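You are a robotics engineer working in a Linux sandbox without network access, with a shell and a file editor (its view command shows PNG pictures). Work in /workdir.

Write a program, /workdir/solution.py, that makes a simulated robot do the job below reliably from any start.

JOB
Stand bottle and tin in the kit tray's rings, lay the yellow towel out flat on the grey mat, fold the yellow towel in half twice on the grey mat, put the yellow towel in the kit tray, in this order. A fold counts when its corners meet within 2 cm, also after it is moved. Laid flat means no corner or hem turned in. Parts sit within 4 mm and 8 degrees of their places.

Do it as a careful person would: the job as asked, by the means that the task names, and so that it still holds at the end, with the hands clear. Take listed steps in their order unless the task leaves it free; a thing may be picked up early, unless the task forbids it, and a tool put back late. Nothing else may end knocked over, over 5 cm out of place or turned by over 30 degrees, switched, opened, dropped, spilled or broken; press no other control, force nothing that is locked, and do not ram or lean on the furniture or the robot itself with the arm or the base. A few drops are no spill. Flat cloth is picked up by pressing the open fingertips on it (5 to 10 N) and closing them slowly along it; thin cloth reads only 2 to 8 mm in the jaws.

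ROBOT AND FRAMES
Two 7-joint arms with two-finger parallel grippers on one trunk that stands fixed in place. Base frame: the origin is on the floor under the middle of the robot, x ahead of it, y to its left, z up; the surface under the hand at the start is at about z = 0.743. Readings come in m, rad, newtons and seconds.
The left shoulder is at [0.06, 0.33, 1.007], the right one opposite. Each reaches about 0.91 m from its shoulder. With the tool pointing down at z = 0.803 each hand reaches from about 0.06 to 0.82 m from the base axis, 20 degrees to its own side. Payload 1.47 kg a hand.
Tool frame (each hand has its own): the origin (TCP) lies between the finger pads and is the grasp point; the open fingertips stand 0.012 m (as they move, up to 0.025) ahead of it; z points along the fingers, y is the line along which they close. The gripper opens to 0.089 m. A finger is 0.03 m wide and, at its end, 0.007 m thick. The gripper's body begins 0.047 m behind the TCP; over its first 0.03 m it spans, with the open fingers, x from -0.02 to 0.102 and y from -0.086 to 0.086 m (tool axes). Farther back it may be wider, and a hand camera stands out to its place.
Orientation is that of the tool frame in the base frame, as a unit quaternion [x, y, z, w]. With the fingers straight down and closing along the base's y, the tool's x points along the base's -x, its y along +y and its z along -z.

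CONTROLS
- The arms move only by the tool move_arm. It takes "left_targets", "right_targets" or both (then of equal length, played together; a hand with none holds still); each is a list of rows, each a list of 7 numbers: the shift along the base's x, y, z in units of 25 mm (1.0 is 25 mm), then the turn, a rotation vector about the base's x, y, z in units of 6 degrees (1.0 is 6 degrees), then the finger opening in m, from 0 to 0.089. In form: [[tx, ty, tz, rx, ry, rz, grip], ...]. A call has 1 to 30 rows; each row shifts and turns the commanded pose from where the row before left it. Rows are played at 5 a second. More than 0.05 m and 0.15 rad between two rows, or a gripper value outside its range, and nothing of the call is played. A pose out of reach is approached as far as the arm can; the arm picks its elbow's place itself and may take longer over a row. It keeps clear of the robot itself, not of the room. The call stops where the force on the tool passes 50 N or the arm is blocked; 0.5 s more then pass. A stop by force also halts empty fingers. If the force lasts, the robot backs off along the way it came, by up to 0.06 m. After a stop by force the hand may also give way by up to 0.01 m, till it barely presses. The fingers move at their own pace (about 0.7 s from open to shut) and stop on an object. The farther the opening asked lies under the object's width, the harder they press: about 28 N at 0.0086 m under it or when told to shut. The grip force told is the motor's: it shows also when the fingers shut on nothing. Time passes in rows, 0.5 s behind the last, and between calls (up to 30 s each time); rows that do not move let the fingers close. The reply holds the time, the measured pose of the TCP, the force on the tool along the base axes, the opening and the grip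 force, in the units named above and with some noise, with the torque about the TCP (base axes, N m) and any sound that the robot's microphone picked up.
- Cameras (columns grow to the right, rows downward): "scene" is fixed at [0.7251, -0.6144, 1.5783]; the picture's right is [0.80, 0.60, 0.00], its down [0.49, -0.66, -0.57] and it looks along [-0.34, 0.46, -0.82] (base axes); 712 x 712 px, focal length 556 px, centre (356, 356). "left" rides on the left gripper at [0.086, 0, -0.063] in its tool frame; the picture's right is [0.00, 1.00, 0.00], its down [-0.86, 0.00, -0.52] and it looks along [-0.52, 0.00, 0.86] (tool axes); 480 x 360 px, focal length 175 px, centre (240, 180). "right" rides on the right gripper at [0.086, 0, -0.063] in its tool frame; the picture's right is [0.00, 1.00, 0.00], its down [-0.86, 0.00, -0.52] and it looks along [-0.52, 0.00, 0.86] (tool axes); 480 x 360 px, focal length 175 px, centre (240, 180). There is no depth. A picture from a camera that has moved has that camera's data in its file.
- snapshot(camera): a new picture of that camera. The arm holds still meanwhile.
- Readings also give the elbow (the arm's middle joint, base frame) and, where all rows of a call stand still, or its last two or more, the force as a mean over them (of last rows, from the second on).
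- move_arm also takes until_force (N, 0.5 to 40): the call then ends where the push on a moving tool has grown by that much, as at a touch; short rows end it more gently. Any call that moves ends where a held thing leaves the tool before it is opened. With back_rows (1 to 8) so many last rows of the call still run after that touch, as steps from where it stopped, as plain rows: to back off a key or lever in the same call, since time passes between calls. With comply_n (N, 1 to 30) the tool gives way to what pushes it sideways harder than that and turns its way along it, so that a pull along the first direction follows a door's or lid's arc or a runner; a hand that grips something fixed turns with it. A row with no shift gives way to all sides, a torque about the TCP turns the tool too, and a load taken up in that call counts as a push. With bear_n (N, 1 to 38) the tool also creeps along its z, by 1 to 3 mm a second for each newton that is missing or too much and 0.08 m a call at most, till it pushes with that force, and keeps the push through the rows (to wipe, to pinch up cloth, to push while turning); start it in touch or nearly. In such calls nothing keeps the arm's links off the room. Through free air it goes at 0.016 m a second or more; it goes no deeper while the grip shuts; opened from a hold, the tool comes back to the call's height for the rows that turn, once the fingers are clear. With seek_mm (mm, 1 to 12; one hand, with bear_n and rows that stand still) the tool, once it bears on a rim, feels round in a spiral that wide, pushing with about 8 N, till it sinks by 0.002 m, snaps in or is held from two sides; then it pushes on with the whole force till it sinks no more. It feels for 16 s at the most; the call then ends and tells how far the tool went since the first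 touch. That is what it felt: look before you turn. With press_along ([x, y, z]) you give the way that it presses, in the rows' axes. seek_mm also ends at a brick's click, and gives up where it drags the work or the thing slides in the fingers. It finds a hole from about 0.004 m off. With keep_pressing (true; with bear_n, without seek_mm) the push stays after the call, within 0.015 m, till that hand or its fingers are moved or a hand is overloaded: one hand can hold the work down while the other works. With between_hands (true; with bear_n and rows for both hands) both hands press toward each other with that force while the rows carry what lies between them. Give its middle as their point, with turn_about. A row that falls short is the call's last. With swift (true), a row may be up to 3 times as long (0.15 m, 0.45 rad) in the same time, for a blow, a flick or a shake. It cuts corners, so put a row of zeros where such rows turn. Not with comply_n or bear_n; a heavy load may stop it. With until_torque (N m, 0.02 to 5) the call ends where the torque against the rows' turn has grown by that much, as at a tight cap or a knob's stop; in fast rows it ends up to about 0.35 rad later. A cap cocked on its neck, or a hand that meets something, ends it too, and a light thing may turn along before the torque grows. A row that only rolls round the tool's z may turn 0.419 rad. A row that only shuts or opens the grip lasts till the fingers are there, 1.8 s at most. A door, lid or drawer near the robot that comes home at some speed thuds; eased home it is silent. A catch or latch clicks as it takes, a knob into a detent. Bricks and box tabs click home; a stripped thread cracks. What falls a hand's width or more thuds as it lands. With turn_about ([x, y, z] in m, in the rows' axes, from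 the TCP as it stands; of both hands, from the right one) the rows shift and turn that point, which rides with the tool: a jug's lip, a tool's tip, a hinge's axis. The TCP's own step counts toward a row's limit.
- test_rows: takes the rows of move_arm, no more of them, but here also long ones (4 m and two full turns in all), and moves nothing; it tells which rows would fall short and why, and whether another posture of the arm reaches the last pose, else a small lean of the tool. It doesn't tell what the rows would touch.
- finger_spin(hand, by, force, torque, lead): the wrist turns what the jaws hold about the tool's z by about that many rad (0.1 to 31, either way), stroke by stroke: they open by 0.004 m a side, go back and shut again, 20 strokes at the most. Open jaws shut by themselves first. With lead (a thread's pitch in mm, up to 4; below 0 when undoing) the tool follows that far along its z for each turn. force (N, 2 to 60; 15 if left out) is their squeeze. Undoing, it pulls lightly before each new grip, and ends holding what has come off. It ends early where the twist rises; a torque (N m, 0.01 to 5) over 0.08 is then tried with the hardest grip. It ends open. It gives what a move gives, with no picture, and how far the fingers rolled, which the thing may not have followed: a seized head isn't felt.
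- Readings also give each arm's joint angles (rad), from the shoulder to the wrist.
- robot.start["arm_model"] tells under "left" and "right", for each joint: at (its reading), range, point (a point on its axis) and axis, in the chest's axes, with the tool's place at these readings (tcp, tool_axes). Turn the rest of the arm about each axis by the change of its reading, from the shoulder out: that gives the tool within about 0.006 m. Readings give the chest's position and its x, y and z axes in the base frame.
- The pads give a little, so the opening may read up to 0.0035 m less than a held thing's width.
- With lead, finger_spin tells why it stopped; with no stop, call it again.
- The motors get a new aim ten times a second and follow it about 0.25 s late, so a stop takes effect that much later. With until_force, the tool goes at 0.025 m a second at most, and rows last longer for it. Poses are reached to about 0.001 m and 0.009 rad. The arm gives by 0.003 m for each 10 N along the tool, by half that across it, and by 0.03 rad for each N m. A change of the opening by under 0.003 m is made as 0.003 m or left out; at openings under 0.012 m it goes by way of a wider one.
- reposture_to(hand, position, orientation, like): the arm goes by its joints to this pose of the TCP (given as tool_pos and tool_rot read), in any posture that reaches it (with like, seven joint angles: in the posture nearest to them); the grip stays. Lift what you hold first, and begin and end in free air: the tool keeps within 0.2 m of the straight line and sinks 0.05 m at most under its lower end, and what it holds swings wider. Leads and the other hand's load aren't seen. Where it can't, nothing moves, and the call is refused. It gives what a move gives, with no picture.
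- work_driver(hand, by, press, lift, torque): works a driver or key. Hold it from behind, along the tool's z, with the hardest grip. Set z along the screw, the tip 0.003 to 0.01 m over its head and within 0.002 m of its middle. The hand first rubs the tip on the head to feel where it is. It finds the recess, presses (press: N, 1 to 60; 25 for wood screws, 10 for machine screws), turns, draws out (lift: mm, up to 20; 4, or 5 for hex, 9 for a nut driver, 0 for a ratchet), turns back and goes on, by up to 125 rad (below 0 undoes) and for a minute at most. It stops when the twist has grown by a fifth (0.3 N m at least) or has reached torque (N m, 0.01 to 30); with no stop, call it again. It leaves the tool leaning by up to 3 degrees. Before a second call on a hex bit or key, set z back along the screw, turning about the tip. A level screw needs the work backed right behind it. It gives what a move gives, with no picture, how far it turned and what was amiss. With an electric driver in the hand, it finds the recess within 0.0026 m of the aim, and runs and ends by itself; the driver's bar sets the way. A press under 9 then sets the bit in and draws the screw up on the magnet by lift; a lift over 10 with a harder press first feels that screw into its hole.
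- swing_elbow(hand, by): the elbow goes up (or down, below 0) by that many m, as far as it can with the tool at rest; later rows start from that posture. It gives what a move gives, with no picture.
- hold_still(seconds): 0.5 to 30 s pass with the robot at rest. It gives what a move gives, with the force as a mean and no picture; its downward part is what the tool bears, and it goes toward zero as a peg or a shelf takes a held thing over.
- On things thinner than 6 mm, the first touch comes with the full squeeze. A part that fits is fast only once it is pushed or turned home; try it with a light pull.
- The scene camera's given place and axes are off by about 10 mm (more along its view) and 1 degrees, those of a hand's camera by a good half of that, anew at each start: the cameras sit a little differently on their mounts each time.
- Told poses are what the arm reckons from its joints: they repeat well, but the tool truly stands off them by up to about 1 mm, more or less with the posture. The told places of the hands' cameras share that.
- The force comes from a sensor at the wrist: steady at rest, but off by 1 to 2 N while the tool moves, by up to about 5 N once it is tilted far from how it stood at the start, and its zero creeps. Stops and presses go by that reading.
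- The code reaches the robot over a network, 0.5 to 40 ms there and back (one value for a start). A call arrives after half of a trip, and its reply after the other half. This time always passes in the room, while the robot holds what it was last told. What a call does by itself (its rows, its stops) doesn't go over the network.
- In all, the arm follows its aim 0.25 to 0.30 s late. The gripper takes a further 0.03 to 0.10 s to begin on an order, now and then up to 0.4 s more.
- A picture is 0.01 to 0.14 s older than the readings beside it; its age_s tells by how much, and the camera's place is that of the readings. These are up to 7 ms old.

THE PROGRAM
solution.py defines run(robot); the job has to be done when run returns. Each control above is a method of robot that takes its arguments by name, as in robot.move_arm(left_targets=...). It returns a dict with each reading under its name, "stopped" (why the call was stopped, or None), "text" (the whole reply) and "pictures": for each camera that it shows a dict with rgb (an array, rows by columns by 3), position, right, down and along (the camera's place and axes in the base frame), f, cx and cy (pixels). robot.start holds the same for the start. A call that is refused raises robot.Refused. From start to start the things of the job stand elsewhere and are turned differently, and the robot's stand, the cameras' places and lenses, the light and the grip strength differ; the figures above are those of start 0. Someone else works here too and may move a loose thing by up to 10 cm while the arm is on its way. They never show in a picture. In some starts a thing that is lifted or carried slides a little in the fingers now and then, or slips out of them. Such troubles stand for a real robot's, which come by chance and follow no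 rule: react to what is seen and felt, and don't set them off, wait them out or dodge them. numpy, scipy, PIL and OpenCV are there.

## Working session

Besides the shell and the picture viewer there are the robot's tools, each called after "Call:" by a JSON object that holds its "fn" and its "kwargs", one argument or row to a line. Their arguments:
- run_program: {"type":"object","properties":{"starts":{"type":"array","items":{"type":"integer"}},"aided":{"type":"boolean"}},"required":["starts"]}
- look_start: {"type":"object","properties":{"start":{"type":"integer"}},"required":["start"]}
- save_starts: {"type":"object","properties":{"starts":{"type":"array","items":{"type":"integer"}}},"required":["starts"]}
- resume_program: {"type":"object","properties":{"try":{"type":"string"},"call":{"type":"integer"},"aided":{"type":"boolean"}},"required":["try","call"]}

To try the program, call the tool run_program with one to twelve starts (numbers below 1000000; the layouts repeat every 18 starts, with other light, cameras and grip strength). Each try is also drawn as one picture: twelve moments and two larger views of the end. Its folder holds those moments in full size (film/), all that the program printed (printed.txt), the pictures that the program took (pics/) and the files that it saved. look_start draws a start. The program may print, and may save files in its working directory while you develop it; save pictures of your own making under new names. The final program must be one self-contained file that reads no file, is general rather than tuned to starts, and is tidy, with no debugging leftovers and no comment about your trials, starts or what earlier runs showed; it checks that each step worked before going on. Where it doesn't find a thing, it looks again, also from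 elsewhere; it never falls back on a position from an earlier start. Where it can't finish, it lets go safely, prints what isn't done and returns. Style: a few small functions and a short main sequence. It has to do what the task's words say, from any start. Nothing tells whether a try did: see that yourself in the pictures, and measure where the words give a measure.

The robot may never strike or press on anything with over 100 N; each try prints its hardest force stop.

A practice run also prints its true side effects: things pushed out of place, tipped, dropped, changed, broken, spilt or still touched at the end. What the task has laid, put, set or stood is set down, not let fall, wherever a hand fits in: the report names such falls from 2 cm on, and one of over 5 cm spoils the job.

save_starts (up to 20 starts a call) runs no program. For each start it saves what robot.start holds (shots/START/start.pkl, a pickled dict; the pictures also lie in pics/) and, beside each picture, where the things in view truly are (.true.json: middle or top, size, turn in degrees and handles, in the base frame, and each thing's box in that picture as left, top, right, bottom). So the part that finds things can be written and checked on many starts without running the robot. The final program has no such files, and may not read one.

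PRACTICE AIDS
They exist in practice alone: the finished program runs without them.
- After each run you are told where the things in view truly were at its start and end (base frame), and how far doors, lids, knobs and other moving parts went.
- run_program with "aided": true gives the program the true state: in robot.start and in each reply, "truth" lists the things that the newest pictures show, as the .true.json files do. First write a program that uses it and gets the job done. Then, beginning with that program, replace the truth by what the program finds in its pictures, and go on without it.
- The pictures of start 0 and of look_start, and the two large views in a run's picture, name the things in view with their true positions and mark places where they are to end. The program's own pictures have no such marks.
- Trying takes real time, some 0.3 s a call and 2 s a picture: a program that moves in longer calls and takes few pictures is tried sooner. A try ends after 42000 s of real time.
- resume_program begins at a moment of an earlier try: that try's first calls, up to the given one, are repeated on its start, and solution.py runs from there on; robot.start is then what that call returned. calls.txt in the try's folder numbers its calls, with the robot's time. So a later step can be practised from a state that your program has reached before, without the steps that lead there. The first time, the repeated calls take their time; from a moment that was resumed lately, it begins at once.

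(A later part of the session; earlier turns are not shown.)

View /tmp/a.png

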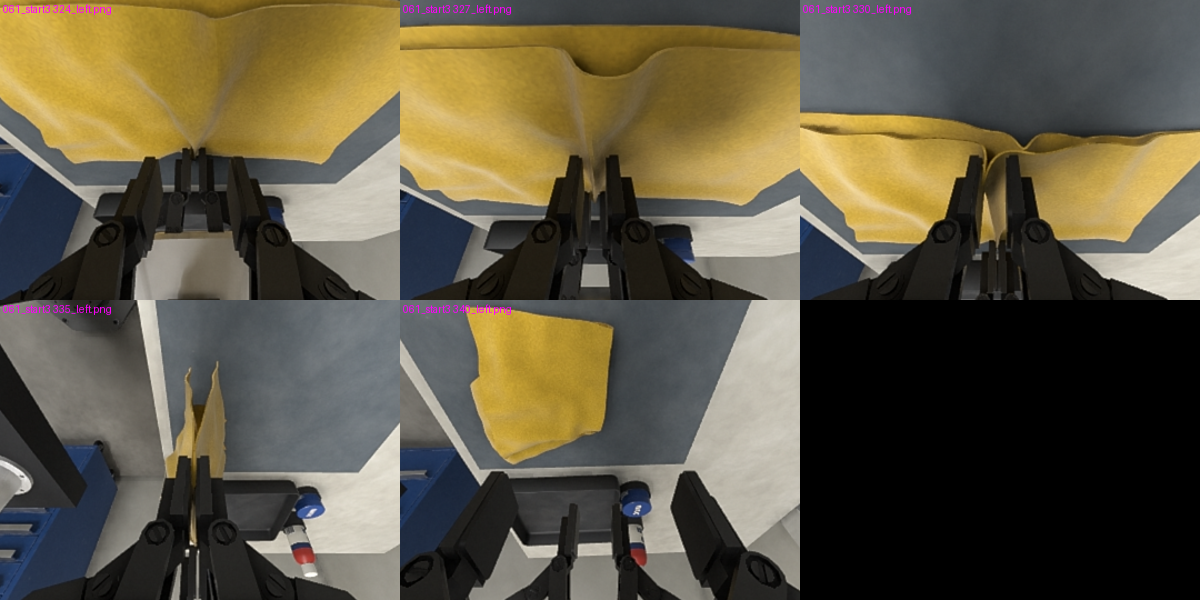

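```bash
cd /workdir && wc -l src/* && cat src/a_rig.py src/e_towel.py
```

```text
  155 src/a_rig.py
  225 src/b_see.py
  238 src/c_things.py
   80 src/d_outline.py
  309 src/e_towel.py
 1007 total
"""Packs a polishing kit: bottle and tin go into the tray's rings, then the towel is spread,
folded twice on the mat and laid in the tray. Lengths are in m, angles in degrees."""
import re
from collections import namedtuple

import cv2
import numpy as np
from scipy import ndimage
from scipy.optimize import least_squares
from scipy.spatial import KDTree
from scipy.spatial.transform import Rotation
from scipy.stats import siegelslopes

HANDS = ("left", "right")
SIDE, OTHER = {"left": 1, "right": -1}, {"left": "right", "right": "left"}
SHOULDER = {"left": np.array([0.06, 0.33, 1.007]), "right": np.array([0.06, -0.33, 1.007])}
DOWN = Rotation.from_quat([0, 1, 0, 0])
OPEN, TIP = 0.089, 0.0245           # widest opening; fingertips ahead of the TCP when nearly shut
TABLE_Z, MAT_Z, MAT_SIZE = 0.740, 0.743, 0.36
TRAY_Z, WALL_Z, TRAY_SIZE = 0.744, 0.775, 0.225


class Trouble(Exception):
    """A step that could not be completed."""


# ---------------------------------------------------------------- moving

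def turned(yaw, pitch=0.0, roll=0.0):
    """Tool orientation. At yaw 0 the camera is on the robot's side of the fingers;
    a pitch below 0 swings the fingertips toward the camera's side."""
    return Rotation.from_euler("ZYX", [yaw, -pitch, roll], degrees=True) * DOWN


def pose(at=None, yaw=None, pitch=None, roll=None, grip=None):
    """A waypoint [x, y, z, yaw, pitch, roll, grip]; what is left out stays as it was."""
    return np.array([*([None] * 3 if at is None else at), yaw, pitch, roll, grip], float)


def heading(angle):
    return np.array([np.cos(np.radians(angle)), np.sin(np.radians(angle))])


def bearing(vector):
    return np.degrees(np.arctan2(vector[1], vector[0]))


def unit(vector):
    return np.asarray(vector) / np.linalg.norm(vector)


def nearest_turn(angle, to, period=360):
    return to + (angle - to + period / 2) % period - period / 2


class Rig:
    """The two arms and their cameras."""

    def __init__(self, robot):
        self.robot, self.now = robot, robot.start
        self.yaw = {h: 0.0 for h in HANDS}
        self.grip = {h: OPEN for h in HANDS}
        self.camera = {h: Camera(robot.start["pictures"][h], self.pos(h), self.rot(h)) for h in HANDS}

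    def pos(self, hand):
        return np.array(self.now[hand + "_tool_pos"], float)

    def rot(self, hand):
        return Rotation.from_quat(self.now[hand + "_tool_rot"])

    def gap(self, hand):
        return self.now[hand + "_finger_gap"]

    def force(self, hand):
        return np.array(self.now[hand + "_wrist_force"], float)

    def state(self, hand):
        yaw, pitch, roll = (self.rot(hand) * DOWN.inv()).as_euler("ZYX", degrees=True)
        self.yaw[hand] = nearest_turn(yaw, self.yaw[hand])
        return pose(self.pos(hand), self.yaw[hand], -pitch, roll, self.grip[hand])

    def rows(self, ways, step, turn):
        """Cuts each hand's waypoints into the rows of move_arm; also gives the pose after each row."""
        last = {h: self.state(h) for h in ways}
        rows, poses = {h: [] for h in ways}, {h: [] for h in ways}
        for points in zip(*ways.values()):
            goal = {h: np.where(np.isnan(p), last[h], p) for h, p in zip(ways, points)}
            count = max(max(np.linalg.norm((goal[h] - last[h])[:3]) / step,
                            np.linalg.norm((goal[h] - last[h])[3:6]) / turn, 1) for h in ways)
            for h in ways:
                line = np.linspace(last[h], goal[h], int(np.ceil(count)) + 1)
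                line[:, 6] = goal[h][6]
                for a, b in zip(line, line[1:]):
                    spin = (turned(*b[3:6]) * turned(*a[3:6]).inv()).as_rotvec(degrees=True)
                    rows[h].append(np.r_[(b - a)[:3] / 0.025, spin / 6, b[6]].tolist())
                    poses[h].append(b)
            last = goal
        return rows, poses

    def move(self, ways, step=0.04, turn=7.5, **options):
        """Moves the hands together through their waypoints; True if they arrive.
        Cloth that only settles in shut jaws is reported as lost, so that such a report does not end the move."""
        rows, poses = self.rows(ways, step, turn)
        goal = {h: poses[h][-1] for h in ways}
        while any(rows.values()):
            self.now = self.robot.move_arm(**{h + "_targets": rows[h][:30] for h in ways}, **options)
            note(self)
            stop = re.search(r"row (\d+)", self.now["stopped"] or "")
            done = min(int(stop[1]) if stop else 30, *map(len, rows.values()))
            for h in ways:
                self.yaw[h], self.grip[h] = poses[h][done - 1][[3, 6]]
            if self.now["stopped"] and not ("left the tool" in self.now["stopped"] and max(self.grip[h] for h in ways) < 0.03):
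                return False
            rows, poses = self.rows({h: poses[h][done:] for h in ways}, step * 1.2, turn * 1.1)
        return all(np.linalg.norm(self.pos(h) - goal[h][:3]) < 0.012 for h in ways)

    def go(self, hand, *points, **options):
        return self.move({hand: points}, **options)

    def fly(self, hand, goal):
        """Goes through free air by the joints, into the plain elbow-up posture."""
        goal = np.where(np.isnan(goal), self.state(hand), goal)
        side, out = SIDE[hand], bearing(goal[:3] - SHOULDER[hand])
        goal[3] = nearest_turn(goal[3], out + 180 * side)
        like = np.radians([-side * out, 0, 0, 120, 0, 60, side * (goal[3] - out) - 180])
        try:
            self.now = self.robot.reposture_to(hand=hand, position=goal[:3].tolist(), like=like.tolist(),
                                               orientation=turned(*goal[3:6]).as_quat().tolist())
            self.yaw[hand] = goal[3]
        except self.robot.Refused as e:
            log("refused", hand, goal.round(2), e)
        return self.go(hand, goal)

    def look(self, hand):
        return View(self.robot.snapshot(camera=hand)["pictures"][hand], self.camera[hand])

    def eye_pose(self, hand, eye, yaw, pitch):
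        """The waypoint that brings the hand's camera to a place."""
        return pose(np.asarray(eye) - turned(yaw, pitch).apply(self.camera[hand].mount), yaw, pitch, 0, OPEN)

    def look_from(self, hand, eye, pitch=-12.0):
        self.fly(hand, self.eye_pose(hand, eye, 180 * SIDE[hand], pitch))
        return self.look(hand)

    def rise(self, hand, z=0.96):
        if self.pos(hand)[2] < z - 0.01:
            self.go(hand, pose([None, None, z]))

    def park(self, hand):
        aside = [0.45, 0.5 * SIDE[hand], 1.05]
        if np.linalg.norm(self.pos(hand) - aside) > 0.01:
            self.rise(hand)
            self.fly(hand, pose(aside, 180 * SIDE[hand], 0, 0, OPEN))


# ---------------------------------------------------------------- handling the towel

def tips(xy, z, yaw, lean=(0, 0), grip=None):
    """The waypoint that puts the fingertips at a place, swung by the lean along the base's x and y."""
    pitch, roll = np.dot(lean, heading([yaw, yaw + 90]))
    return pose(np.array([*xy, z]) - turned(yaw, pitch, roll).apply([0, 0, TIP]), yaw, pitch, roll, grip)


def lean_to(hand, xy, z=MAT_Z):
    """The least forward lean with which the hand's wrist stays within its reach."""
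    leans = np.arange(0, 56, 2)
    wrists = np.array([*xy, z]) + 0.275 * np.stack([-np.sin(np.radians(leans)), 0 * leans, np.cos(np.radians(leans))], 1)
    reached = np.linalg.norm(wrists - SHOULDER[hand], axis=1) < 0.705
    return np.array([leans[np.argmax(reached | (leans == leans[-1]))], 0])


def tip_of(rig, hand):
    return (rig.pos(hand) + rig.rot(hand).apply([0, 0, TIP]))[:2]


def shifted(rig, hand, xy=(0, 0), z=0.0, grip=None):
    return pose(rig.pos(hand) + [*xy, z], grip=grip)


def has_cloth(rig, *hands):
    return all(rig.gap(h) > 0.001 for h in hands)


def bearing_down(rig, ways, push, **options):
    return rig.move(ways, bear_n=push, press_along=[0, 0, -1], **options)


def touch_down(rig, spots, grip, push):
    """Presses the fingertips on the cloth. spots: hand -> (place, yaw)."""
    def at(z):
        return {h: [tips(xy, z, yaw, lean_to(h, xy), grip)] for h, (xy, yaw) in spots.items()}

    if not rig.move(at(0.785), step=0.03):
        return False
    rig.move(at(0.747), until_force=6)
    bearing_down(rig, {h: [pose()] * 4 for h in spots}, push)
    return True


def pinch(rig, spots, opening=0.04):
    """Presses the open fingertips on the cloth and shuts them slowly; True if all the hands hold it."""
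    for width in (opening, opening + 0.012):
        if not touch_down(rig, spots, width, 7):
            return False
        bearing_down(rig, {h: [pose(grip=g) for g in (*np.linspace(width, 0.013, 4)[1:], 0, 0)] for h in spots}, 7)
        log("pinch", [(h, rig.gap(h)) for h in spots])
        spots = {h: spot for h, spot in spots.items() if not has_cloth(rig, h)}
        if not spots:
            return True
        rig.move({h: [shifted(rig, h, z=0.04)] for h in spots})
    return False


def smooth(rig, spots, shifts):
    """Presses the shut fingertips on the cloth and draws it along; a hand that is not shifted pins it."""
    if touch_down(rig, spots, 0, 4):
        ends = {h: tips(xy + shifts[h], rig.pos(h)[2] - TIP, yaw, lean_to(h, xy)) for h, (xy, yaw) in spots.items()}
        bearing_down(rig, {h: [shifted(rig, h, shifts[h])] for h in ends}, 4, step=0.01)
    rig.move({h: [shifted(rig, h, z=0.12)] for h in spots}, step=0.03)


def draping(end, way, length):
    """Places and heights that lay a hanging cloth of that length down along a way, with the held edge at the end."""
    path = ((length, length + 0.012), (length - 0.02, length - 0.03), (0.065, 0.06), (0.025, 0.022), (0, 0.008))
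    return [(end - way * back, MAT_Z + 0.002 + height) for back, height in path]


class Hold:
    """Both hands holding the cloth, on a line that runs from the right hand to the left one."""

    def __init__(self, rig, splay=0):
        left, right = (tip_of(rig, h) for h in HANDS)
        self.rig, self.splay = rig, splay
        self.middle, self.width = (left + right) / 2, np.linalg.norm(left - right)
        self.line = nearest_turn(bearing(left - right), 90)
        self.yaws = {h: 180 * round((rig.state(h)[3] - self.line) / 180) for h in HANDS}

    def carry(self, path, line=None, step=0.03):
        """Takes the middle of the line through places and heights; True if both hands still hold the cloth."""
        self.line = self.line if line is None else line
        ways = {h: [] for h in HANDS}
        for self.middle, self.height in path:
            out = {h: SIDE[h] * heading(self.line) for h in HANDS}
            ends = {h: self.middle + out[h] * self.width / 2 for h in HANDS}
            lean = np.max([lean_to(h, ends[h], self.height) for h in HANDS], 0)
            for h in HANDS:
                ways[h].append(tips(ends[h], self.height, self.yaws[h] + self.line, lean - self.splay * out[h]))
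        self.rig.move(ways, step=step)
        return has_cloth(self.rig, *HANDS)

    def pull_taut(self):
        def tension():
            return (self.rig.force("right") - self.rig.force("left"))[:2] @ heading(self.line) / 2

        slack = tension()
        while self.width < 0.36 and tension() < slack + 1.0 and has_cloth(self.rig, *HANDS):
            self.width += 0.006
            self.carry([(self.middle, self.height)])
        log("taut", self.width, tension() - slack)
        self.width -= 0.004


def withdraw(rig, *hands, height=0.12):
    """Opens the jaws a little and lifts the hands off the cloth."""
    rig.move({h: [pose(grip=0.03), shifted(rig, h, z=height)] for h in hands}, step=0.02)


def choose_corners(line, corners, crumpled):
    """The two neighbouring corners that are most surely true ones and can be reached, as hand -> (corner, its two hems),
    and the hand that is ahead on the outline. The hem that was last held, and so is crumpled, is shunned."""
    choices = []
    for a in corners:
        for b in corners:
            hem, span = (b.run - a.run) % (len(line) * 0.001), np.linalg.norm(a.xy - b.xy)
            for first, second in (HANDS, HANDS[::-1]):
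                choice = {first: (a.xy, *a.arms), second: (b.xy, *b.arms[::-1])}
                askew = abs(nearest_turn(bearing(choice["left"][0] - choice["right"][0]), 90) - 90)
                far = max(distance(h, choice[h][0]) for h in HANDS)
                if span > 0.1 and hem < len(line) * 0.0005 and askew < 110 and far < 0.74:
                    forward = 1 if first == "right" else -1
                    doubt = a.doubt + b.doubt + abs(hem - 0.28) / 0.04 + askew / 90 + 4 * (forward == crumpled) - forward / 4
                    choices.append((doubt, choice, forward))
    return min(choices, key=lambda choice: choice[0], default=(0, None, 0))[1:]


def take_corners(rig, table, choice):
    """Pinches one corner, draws it away to make room, and pinches the other. Gives the hold, or None."""
    chord = nearest_turn(bearing(choice["left"][0] - choice["right"][0]), 90)
    first, second = HANDS if chord < 90 else HANDS[::-1]
    yaws = {"left": 180, "right": -180} if first == "left" else {"left": 0, "right": -360}
    apart = SIDE[first] * heading(chord)

    def spot(hand, corner, hem, side):
        along = bearing(across(side))
        place = corner + 0.014 * hem + 0.033 * side
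        place += table.axes[:, 0] * max(0, -0.18 - table.local(place)[0])
        return place, yaws[hand] + np.clip(nearest_turn(along, chord, 180), chord - 40, chord + 40)

    spots = {h: spot(h, *choice[h]) for h in HANDS}
    room = max(0, 0.225 - np.linalg.norm(spots[first][0] - spots[second][0]))
    rig.fly(second, tips(spots[second][0] - (room + 0.04) * apart, 0.88, yaws[second] + chord, grip=OPEN))
    rig.fly(first, tips(spots[first][0], 0.88, spots[first][1], lean_to(first, spots[first][0], 0.88), OPEN))
    if not pinch(rig, {first: spots[first]}, 0.042):
        return None
    place = spots[first][0] + room * apart
    rig.go(first, tips(place, 0.775, yaws[first] + chord, lean_to(first, place, 0.775)), step=0.02)
    corner = choice[second][0]
    rig.go(second, tips(corner - 0.03 * apart, 0.84, yaws[second] + chord, lean_to(second, corner, 0.84)))
    view = rig.look(second)
    line, _ = outline_in(view, corner, MAT_Z)
    again = [] if line is None else [c for c in corners_of(view, line, MAT_Z) if np.linalg.norm(c.xy - corner) < 0.04]
    if again:
        best = min(again, key=lambda c: c.doubt + np.linalg.norm(c.xy - corner) / 0.01)
        log("again", best.xy - corner, best.doubt)
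        turn = 1 if choice[second][1] @ across(choice[second][2]) < 0 else -1
        spots[second] = spot(second, best.xy, *best.arms[::turn])
    return Hold(rig) if pinch(rig, {second: spots[second]}, 0.042) else None


def shake_out(rig, table, choice, forward):
    """Takes the towel by two corners, lets it hang and lays it out on the mat. The held hem stays crumpled."""
    hold = take_corners(rig, table, choice)
    if hold:
        way = forward * table.axes[:, 0]
        hold.carry([(hold.middle, 0.86), (hold.middle, 1.03)])
        hold.carry([(table.at(-0.08, 0), 1.04)], table.turn + 90)
        hold.pull_taut()
        hold.carry(draping(table.middle + 0.10 * way, way, 0.28), step=0.025)
    withdraw(rig, *HANDS)


def take_sides(rig, ends):
    """Pinches two opposite hems at these places. Gives the hold, or None."""
    line = nearest_turn(bearing(ends["left"] - ends["right"]), 90)
    yaws = {"left": 180 * (line < 135), "right": -360}
    spots = {h: (ends[h] - SIDE[h] * 0.014 * heading(line), yaws[h] + line) for h in HANDS}
    for h in HANDS:
        rig.fly(h, tips(spots[h][0], 0.88, spots[h][1], lean_to(h, spots[h][0], 0.88), 0.04))
    return Hold(rig) if pinch(rig, spots) else None


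def lay_flat(rig, table, choice, forward):
    """Takes the towel a quarter of the way in from a smooth hem and lays it so that both hems trail."""
    inward = unit(sum(choice[h][2] for h in HANDS))
    hold = take_sides(rig, {h: choice[h][0] + inward * TOWEL / 4 for h in HANDS})
    if not hold:
        return withdraw(rig, *HANDS)
    way = forward * table.axes[:, 0]
    path = ((-0.18, 0.23), (-0.16, 0.175), (0.01, 0.065), (0.005, 0.045), (-0.03, 0.008))
    path = [(table.middle + ahead * way, MAT_Z + height) for ahead, height in path]
    hold.carry([(hold.middle, 0.85), (hold.middle, path[0][1])])
    hold.carry(path[:1], table.turn + 90)
    hold.pull_taut()
    mark(rig, "hanging")
    hold.carry(path[1:3], step=0.025)
    hold.carry(path[3:], step=0.012)
    mark(rig, "laid")
    withdraw(rig, *HANDS, height=0.05)
    rig.look("right")
    spots = {h: (hold.middle + 0.03 * way + SIDE[h] * 0.1 * table.axes[:, 1], rig.state(h)[3]) for h in HANDS}
    smooth(rig, spots, dict.fromkeys(HANDS, 0.125 * way))


def iron(rig, sheet, forward):
    """Pins one half of the towel and strokes the other away from it."""
    way = unit(sheet.far - sheet.near)
    yaw = bearing(way)
    spots = {"left": (sheet.near + 0.045 * way, yaw + 180), "right": (sheet.far - 0.045 * way, yaw - 180)}
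    for h in HANDS[::-1]:
        rig.fly(h, tips(spots[h][0], 0.88, spots[h][1], grip=0))
    smooth(rig, spots, {h: 0.03 * forward * way * (SIDE[h] != forward) for h in HANDS})


def lies_flat(table, sheet):
    log("flat?", sheet.size, sheet.flaw, table.local(sheet.middle), bearing(sheet.far - sheet.near))
    return sheet.size.min() > TOWEL - 0.002 and sheet.flaw < 0.007 and np.abs(table.local(sheet.line)).max() < MAT_SIZE / 2


def spread(rig, table, near, crumpled=0):
    ironed = False
    for attempt in range(8):
        view, line = see_towel(rig, table, near)
        mark(rig, "seen")
        sheet, near = Sheet(line), table.middle
        if lies_flat(table, sheet):
            return sheet
        choice, forward = choose_corners(line, corners_of(view, line, MAT_Z), crumpled)
        if attempt == 7:
            break
        if choice is None:
            raise Trouble("no corners")
        if sheet.size.min() > 0.275 and sheet.flaw < 0.02 and not ironed and crumpled:
            log("IRON")
            iron(rig, sheet, crumpled)
            ironed = True
            continue
        wide = np.linalg.norm(choice["left"][0] - choice["right"][0]) > 0.275 and cv2.contourArea(np.float32(line)) > 0.06
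        log("LAY" if wide else "SHAKE", [choice[h][0] for h in HANDS], forward)
        (lay_flat if wide else shake_out)(rig, table, choice, forward)
        crumpled, ironed = forward, not wide
    raise Trouble("the towel does not lie flat")


def fold_across(rig, table, sheet):
    """Lifts the flat towel by both ends of its middle line, so that it hangs doubled, and lays it down again."""
    hold = take_sides(rig, {"left": sheet.near, "right": sheet.far})
    mark(rig, "pinched")
    if hold:
        path = draping(table.at(-0.01, -0.09), -table.axes[:, 1], 0.155)
        hold.carry([(hold.middle, 0.83), (hold.middle, path[0][1])])
        hold.carry(path[:1], table.turn + 180)
        mark(rig, "hanging")
        hold.carry(path[1:], step=0.025)
    withdraw(rig, *HANDS)


def fold_along(rig, table, sheet):
    """A pinch lifts one layer only. So the right hand pinches the fold and pulls, till both layers arch
    at the open edge; there the left hand clamps them."""
    way = across(unit(sheet.near - sheet.far))
    line, place = nearest_turn(bearing(-way), 90), sheet.right - 0.012 * way
    rig.fly("left", tips(sheet.left - 0.06 * way, 0.86, line + 180, 10 * way, OPEN))
    rig.fly("right", tips(place, 0.88, line - 360, grip=0.04))
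    pinch(rig, {"right": (place, line - 360)})
    mark(rig, "pinched")
    pulled = place + OPT["pull"] * way
    rig.go("right", *[tips(xy, OPT["up"], line - 360, lean * way) for xy, lean in ((place, 10), (pulled, 10), (pulled, -5))], step=0.01, turn=4)
    mark(rig, "arched"); rig.look("left")
    clamp = pulled - 0.122 * way
    rig.go("left", tips(clamp, 0.80, line + 180, 8 * way, OPT["open"]), tips(clamp, OPT["z"], line + 180, 8 * way), step=0.016)
    rig.look("left")
    rig.go("left", *[pose(grip=g) for g in (*np.linspace(OPT["open"], 0.013, 5)[1:], 0, 0)])
    log("clamp", rig.gap("left"))
    mark(rig, "clamped"); rig.look("left")
    hold = Hold(rig, 6)
    path = draping(table.at(0.02, -0.03), table.axes[:, 0], 0.155)
    hold.carry([(hold.middle, 0.83), (hold.middle, path[0][1])])
    hold.carry(path[:1], table.turn + 90)
    mark(rig, "hanging"); rig.look("left")
    hold.carry(path[1:], step=0.025)
    mark(rig, "laid")
    withdraw(rig, *HANDS)


def drag_to_tray(rig, table, sheet):
    """Nips the side where both halves of the first fold lie and draws the towel over the tray's wall,
    so that it never hangs free."""
    way = unit(sheet.left - sheet.right)
    yaw, opening = bearing(way) - 270, OPT["bite"] + 0.008
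    place, lean = sheet.right + (OPT["bite"] - opening / 2) * way, OPT["roll"] * way
    rig.park("left")
    rig.fly("right", tips(place, 0.86, yaw, lean, opening))
    rig.go("right", tips(place, 0.775, yaw, lean))
    rig.go("right", tips(place, 0.744, yaw, lean), until_force=3, step=0.004)
    log("down", rig.pos("right"), rig.force("right")); rig.look("right")
    rig.go("right", *[shifted(rig, "right", way * (opening - g) / 2, 0.001, g) for g in (*np.linspace(opening, 0.013, 4)[1:], 0, 0)])
    log("nip", rig.gap("right"))
    mark(rig, "nipped"); rig.look("right")
    along = heading(table.tray[2] + 90)
    end = table.tray[:2] - 0.068 * along
    path = ((place, 0.77), (place - 0.03 * way, 0.80), (end + 0.2 * along, 0.80), (end + 0.04 * along, 0.795), (end + 0.01 * along, 0.77), (end, 0.756))
    rig.go("right", *[tips(xy, z, table.tray[2] - 180, [10 * (i > 1), 0]) for i, (xy, z) in enumerate(path)], step=0.02)
    mark(rig, "laid")
    withdraw(rig, "right")
```

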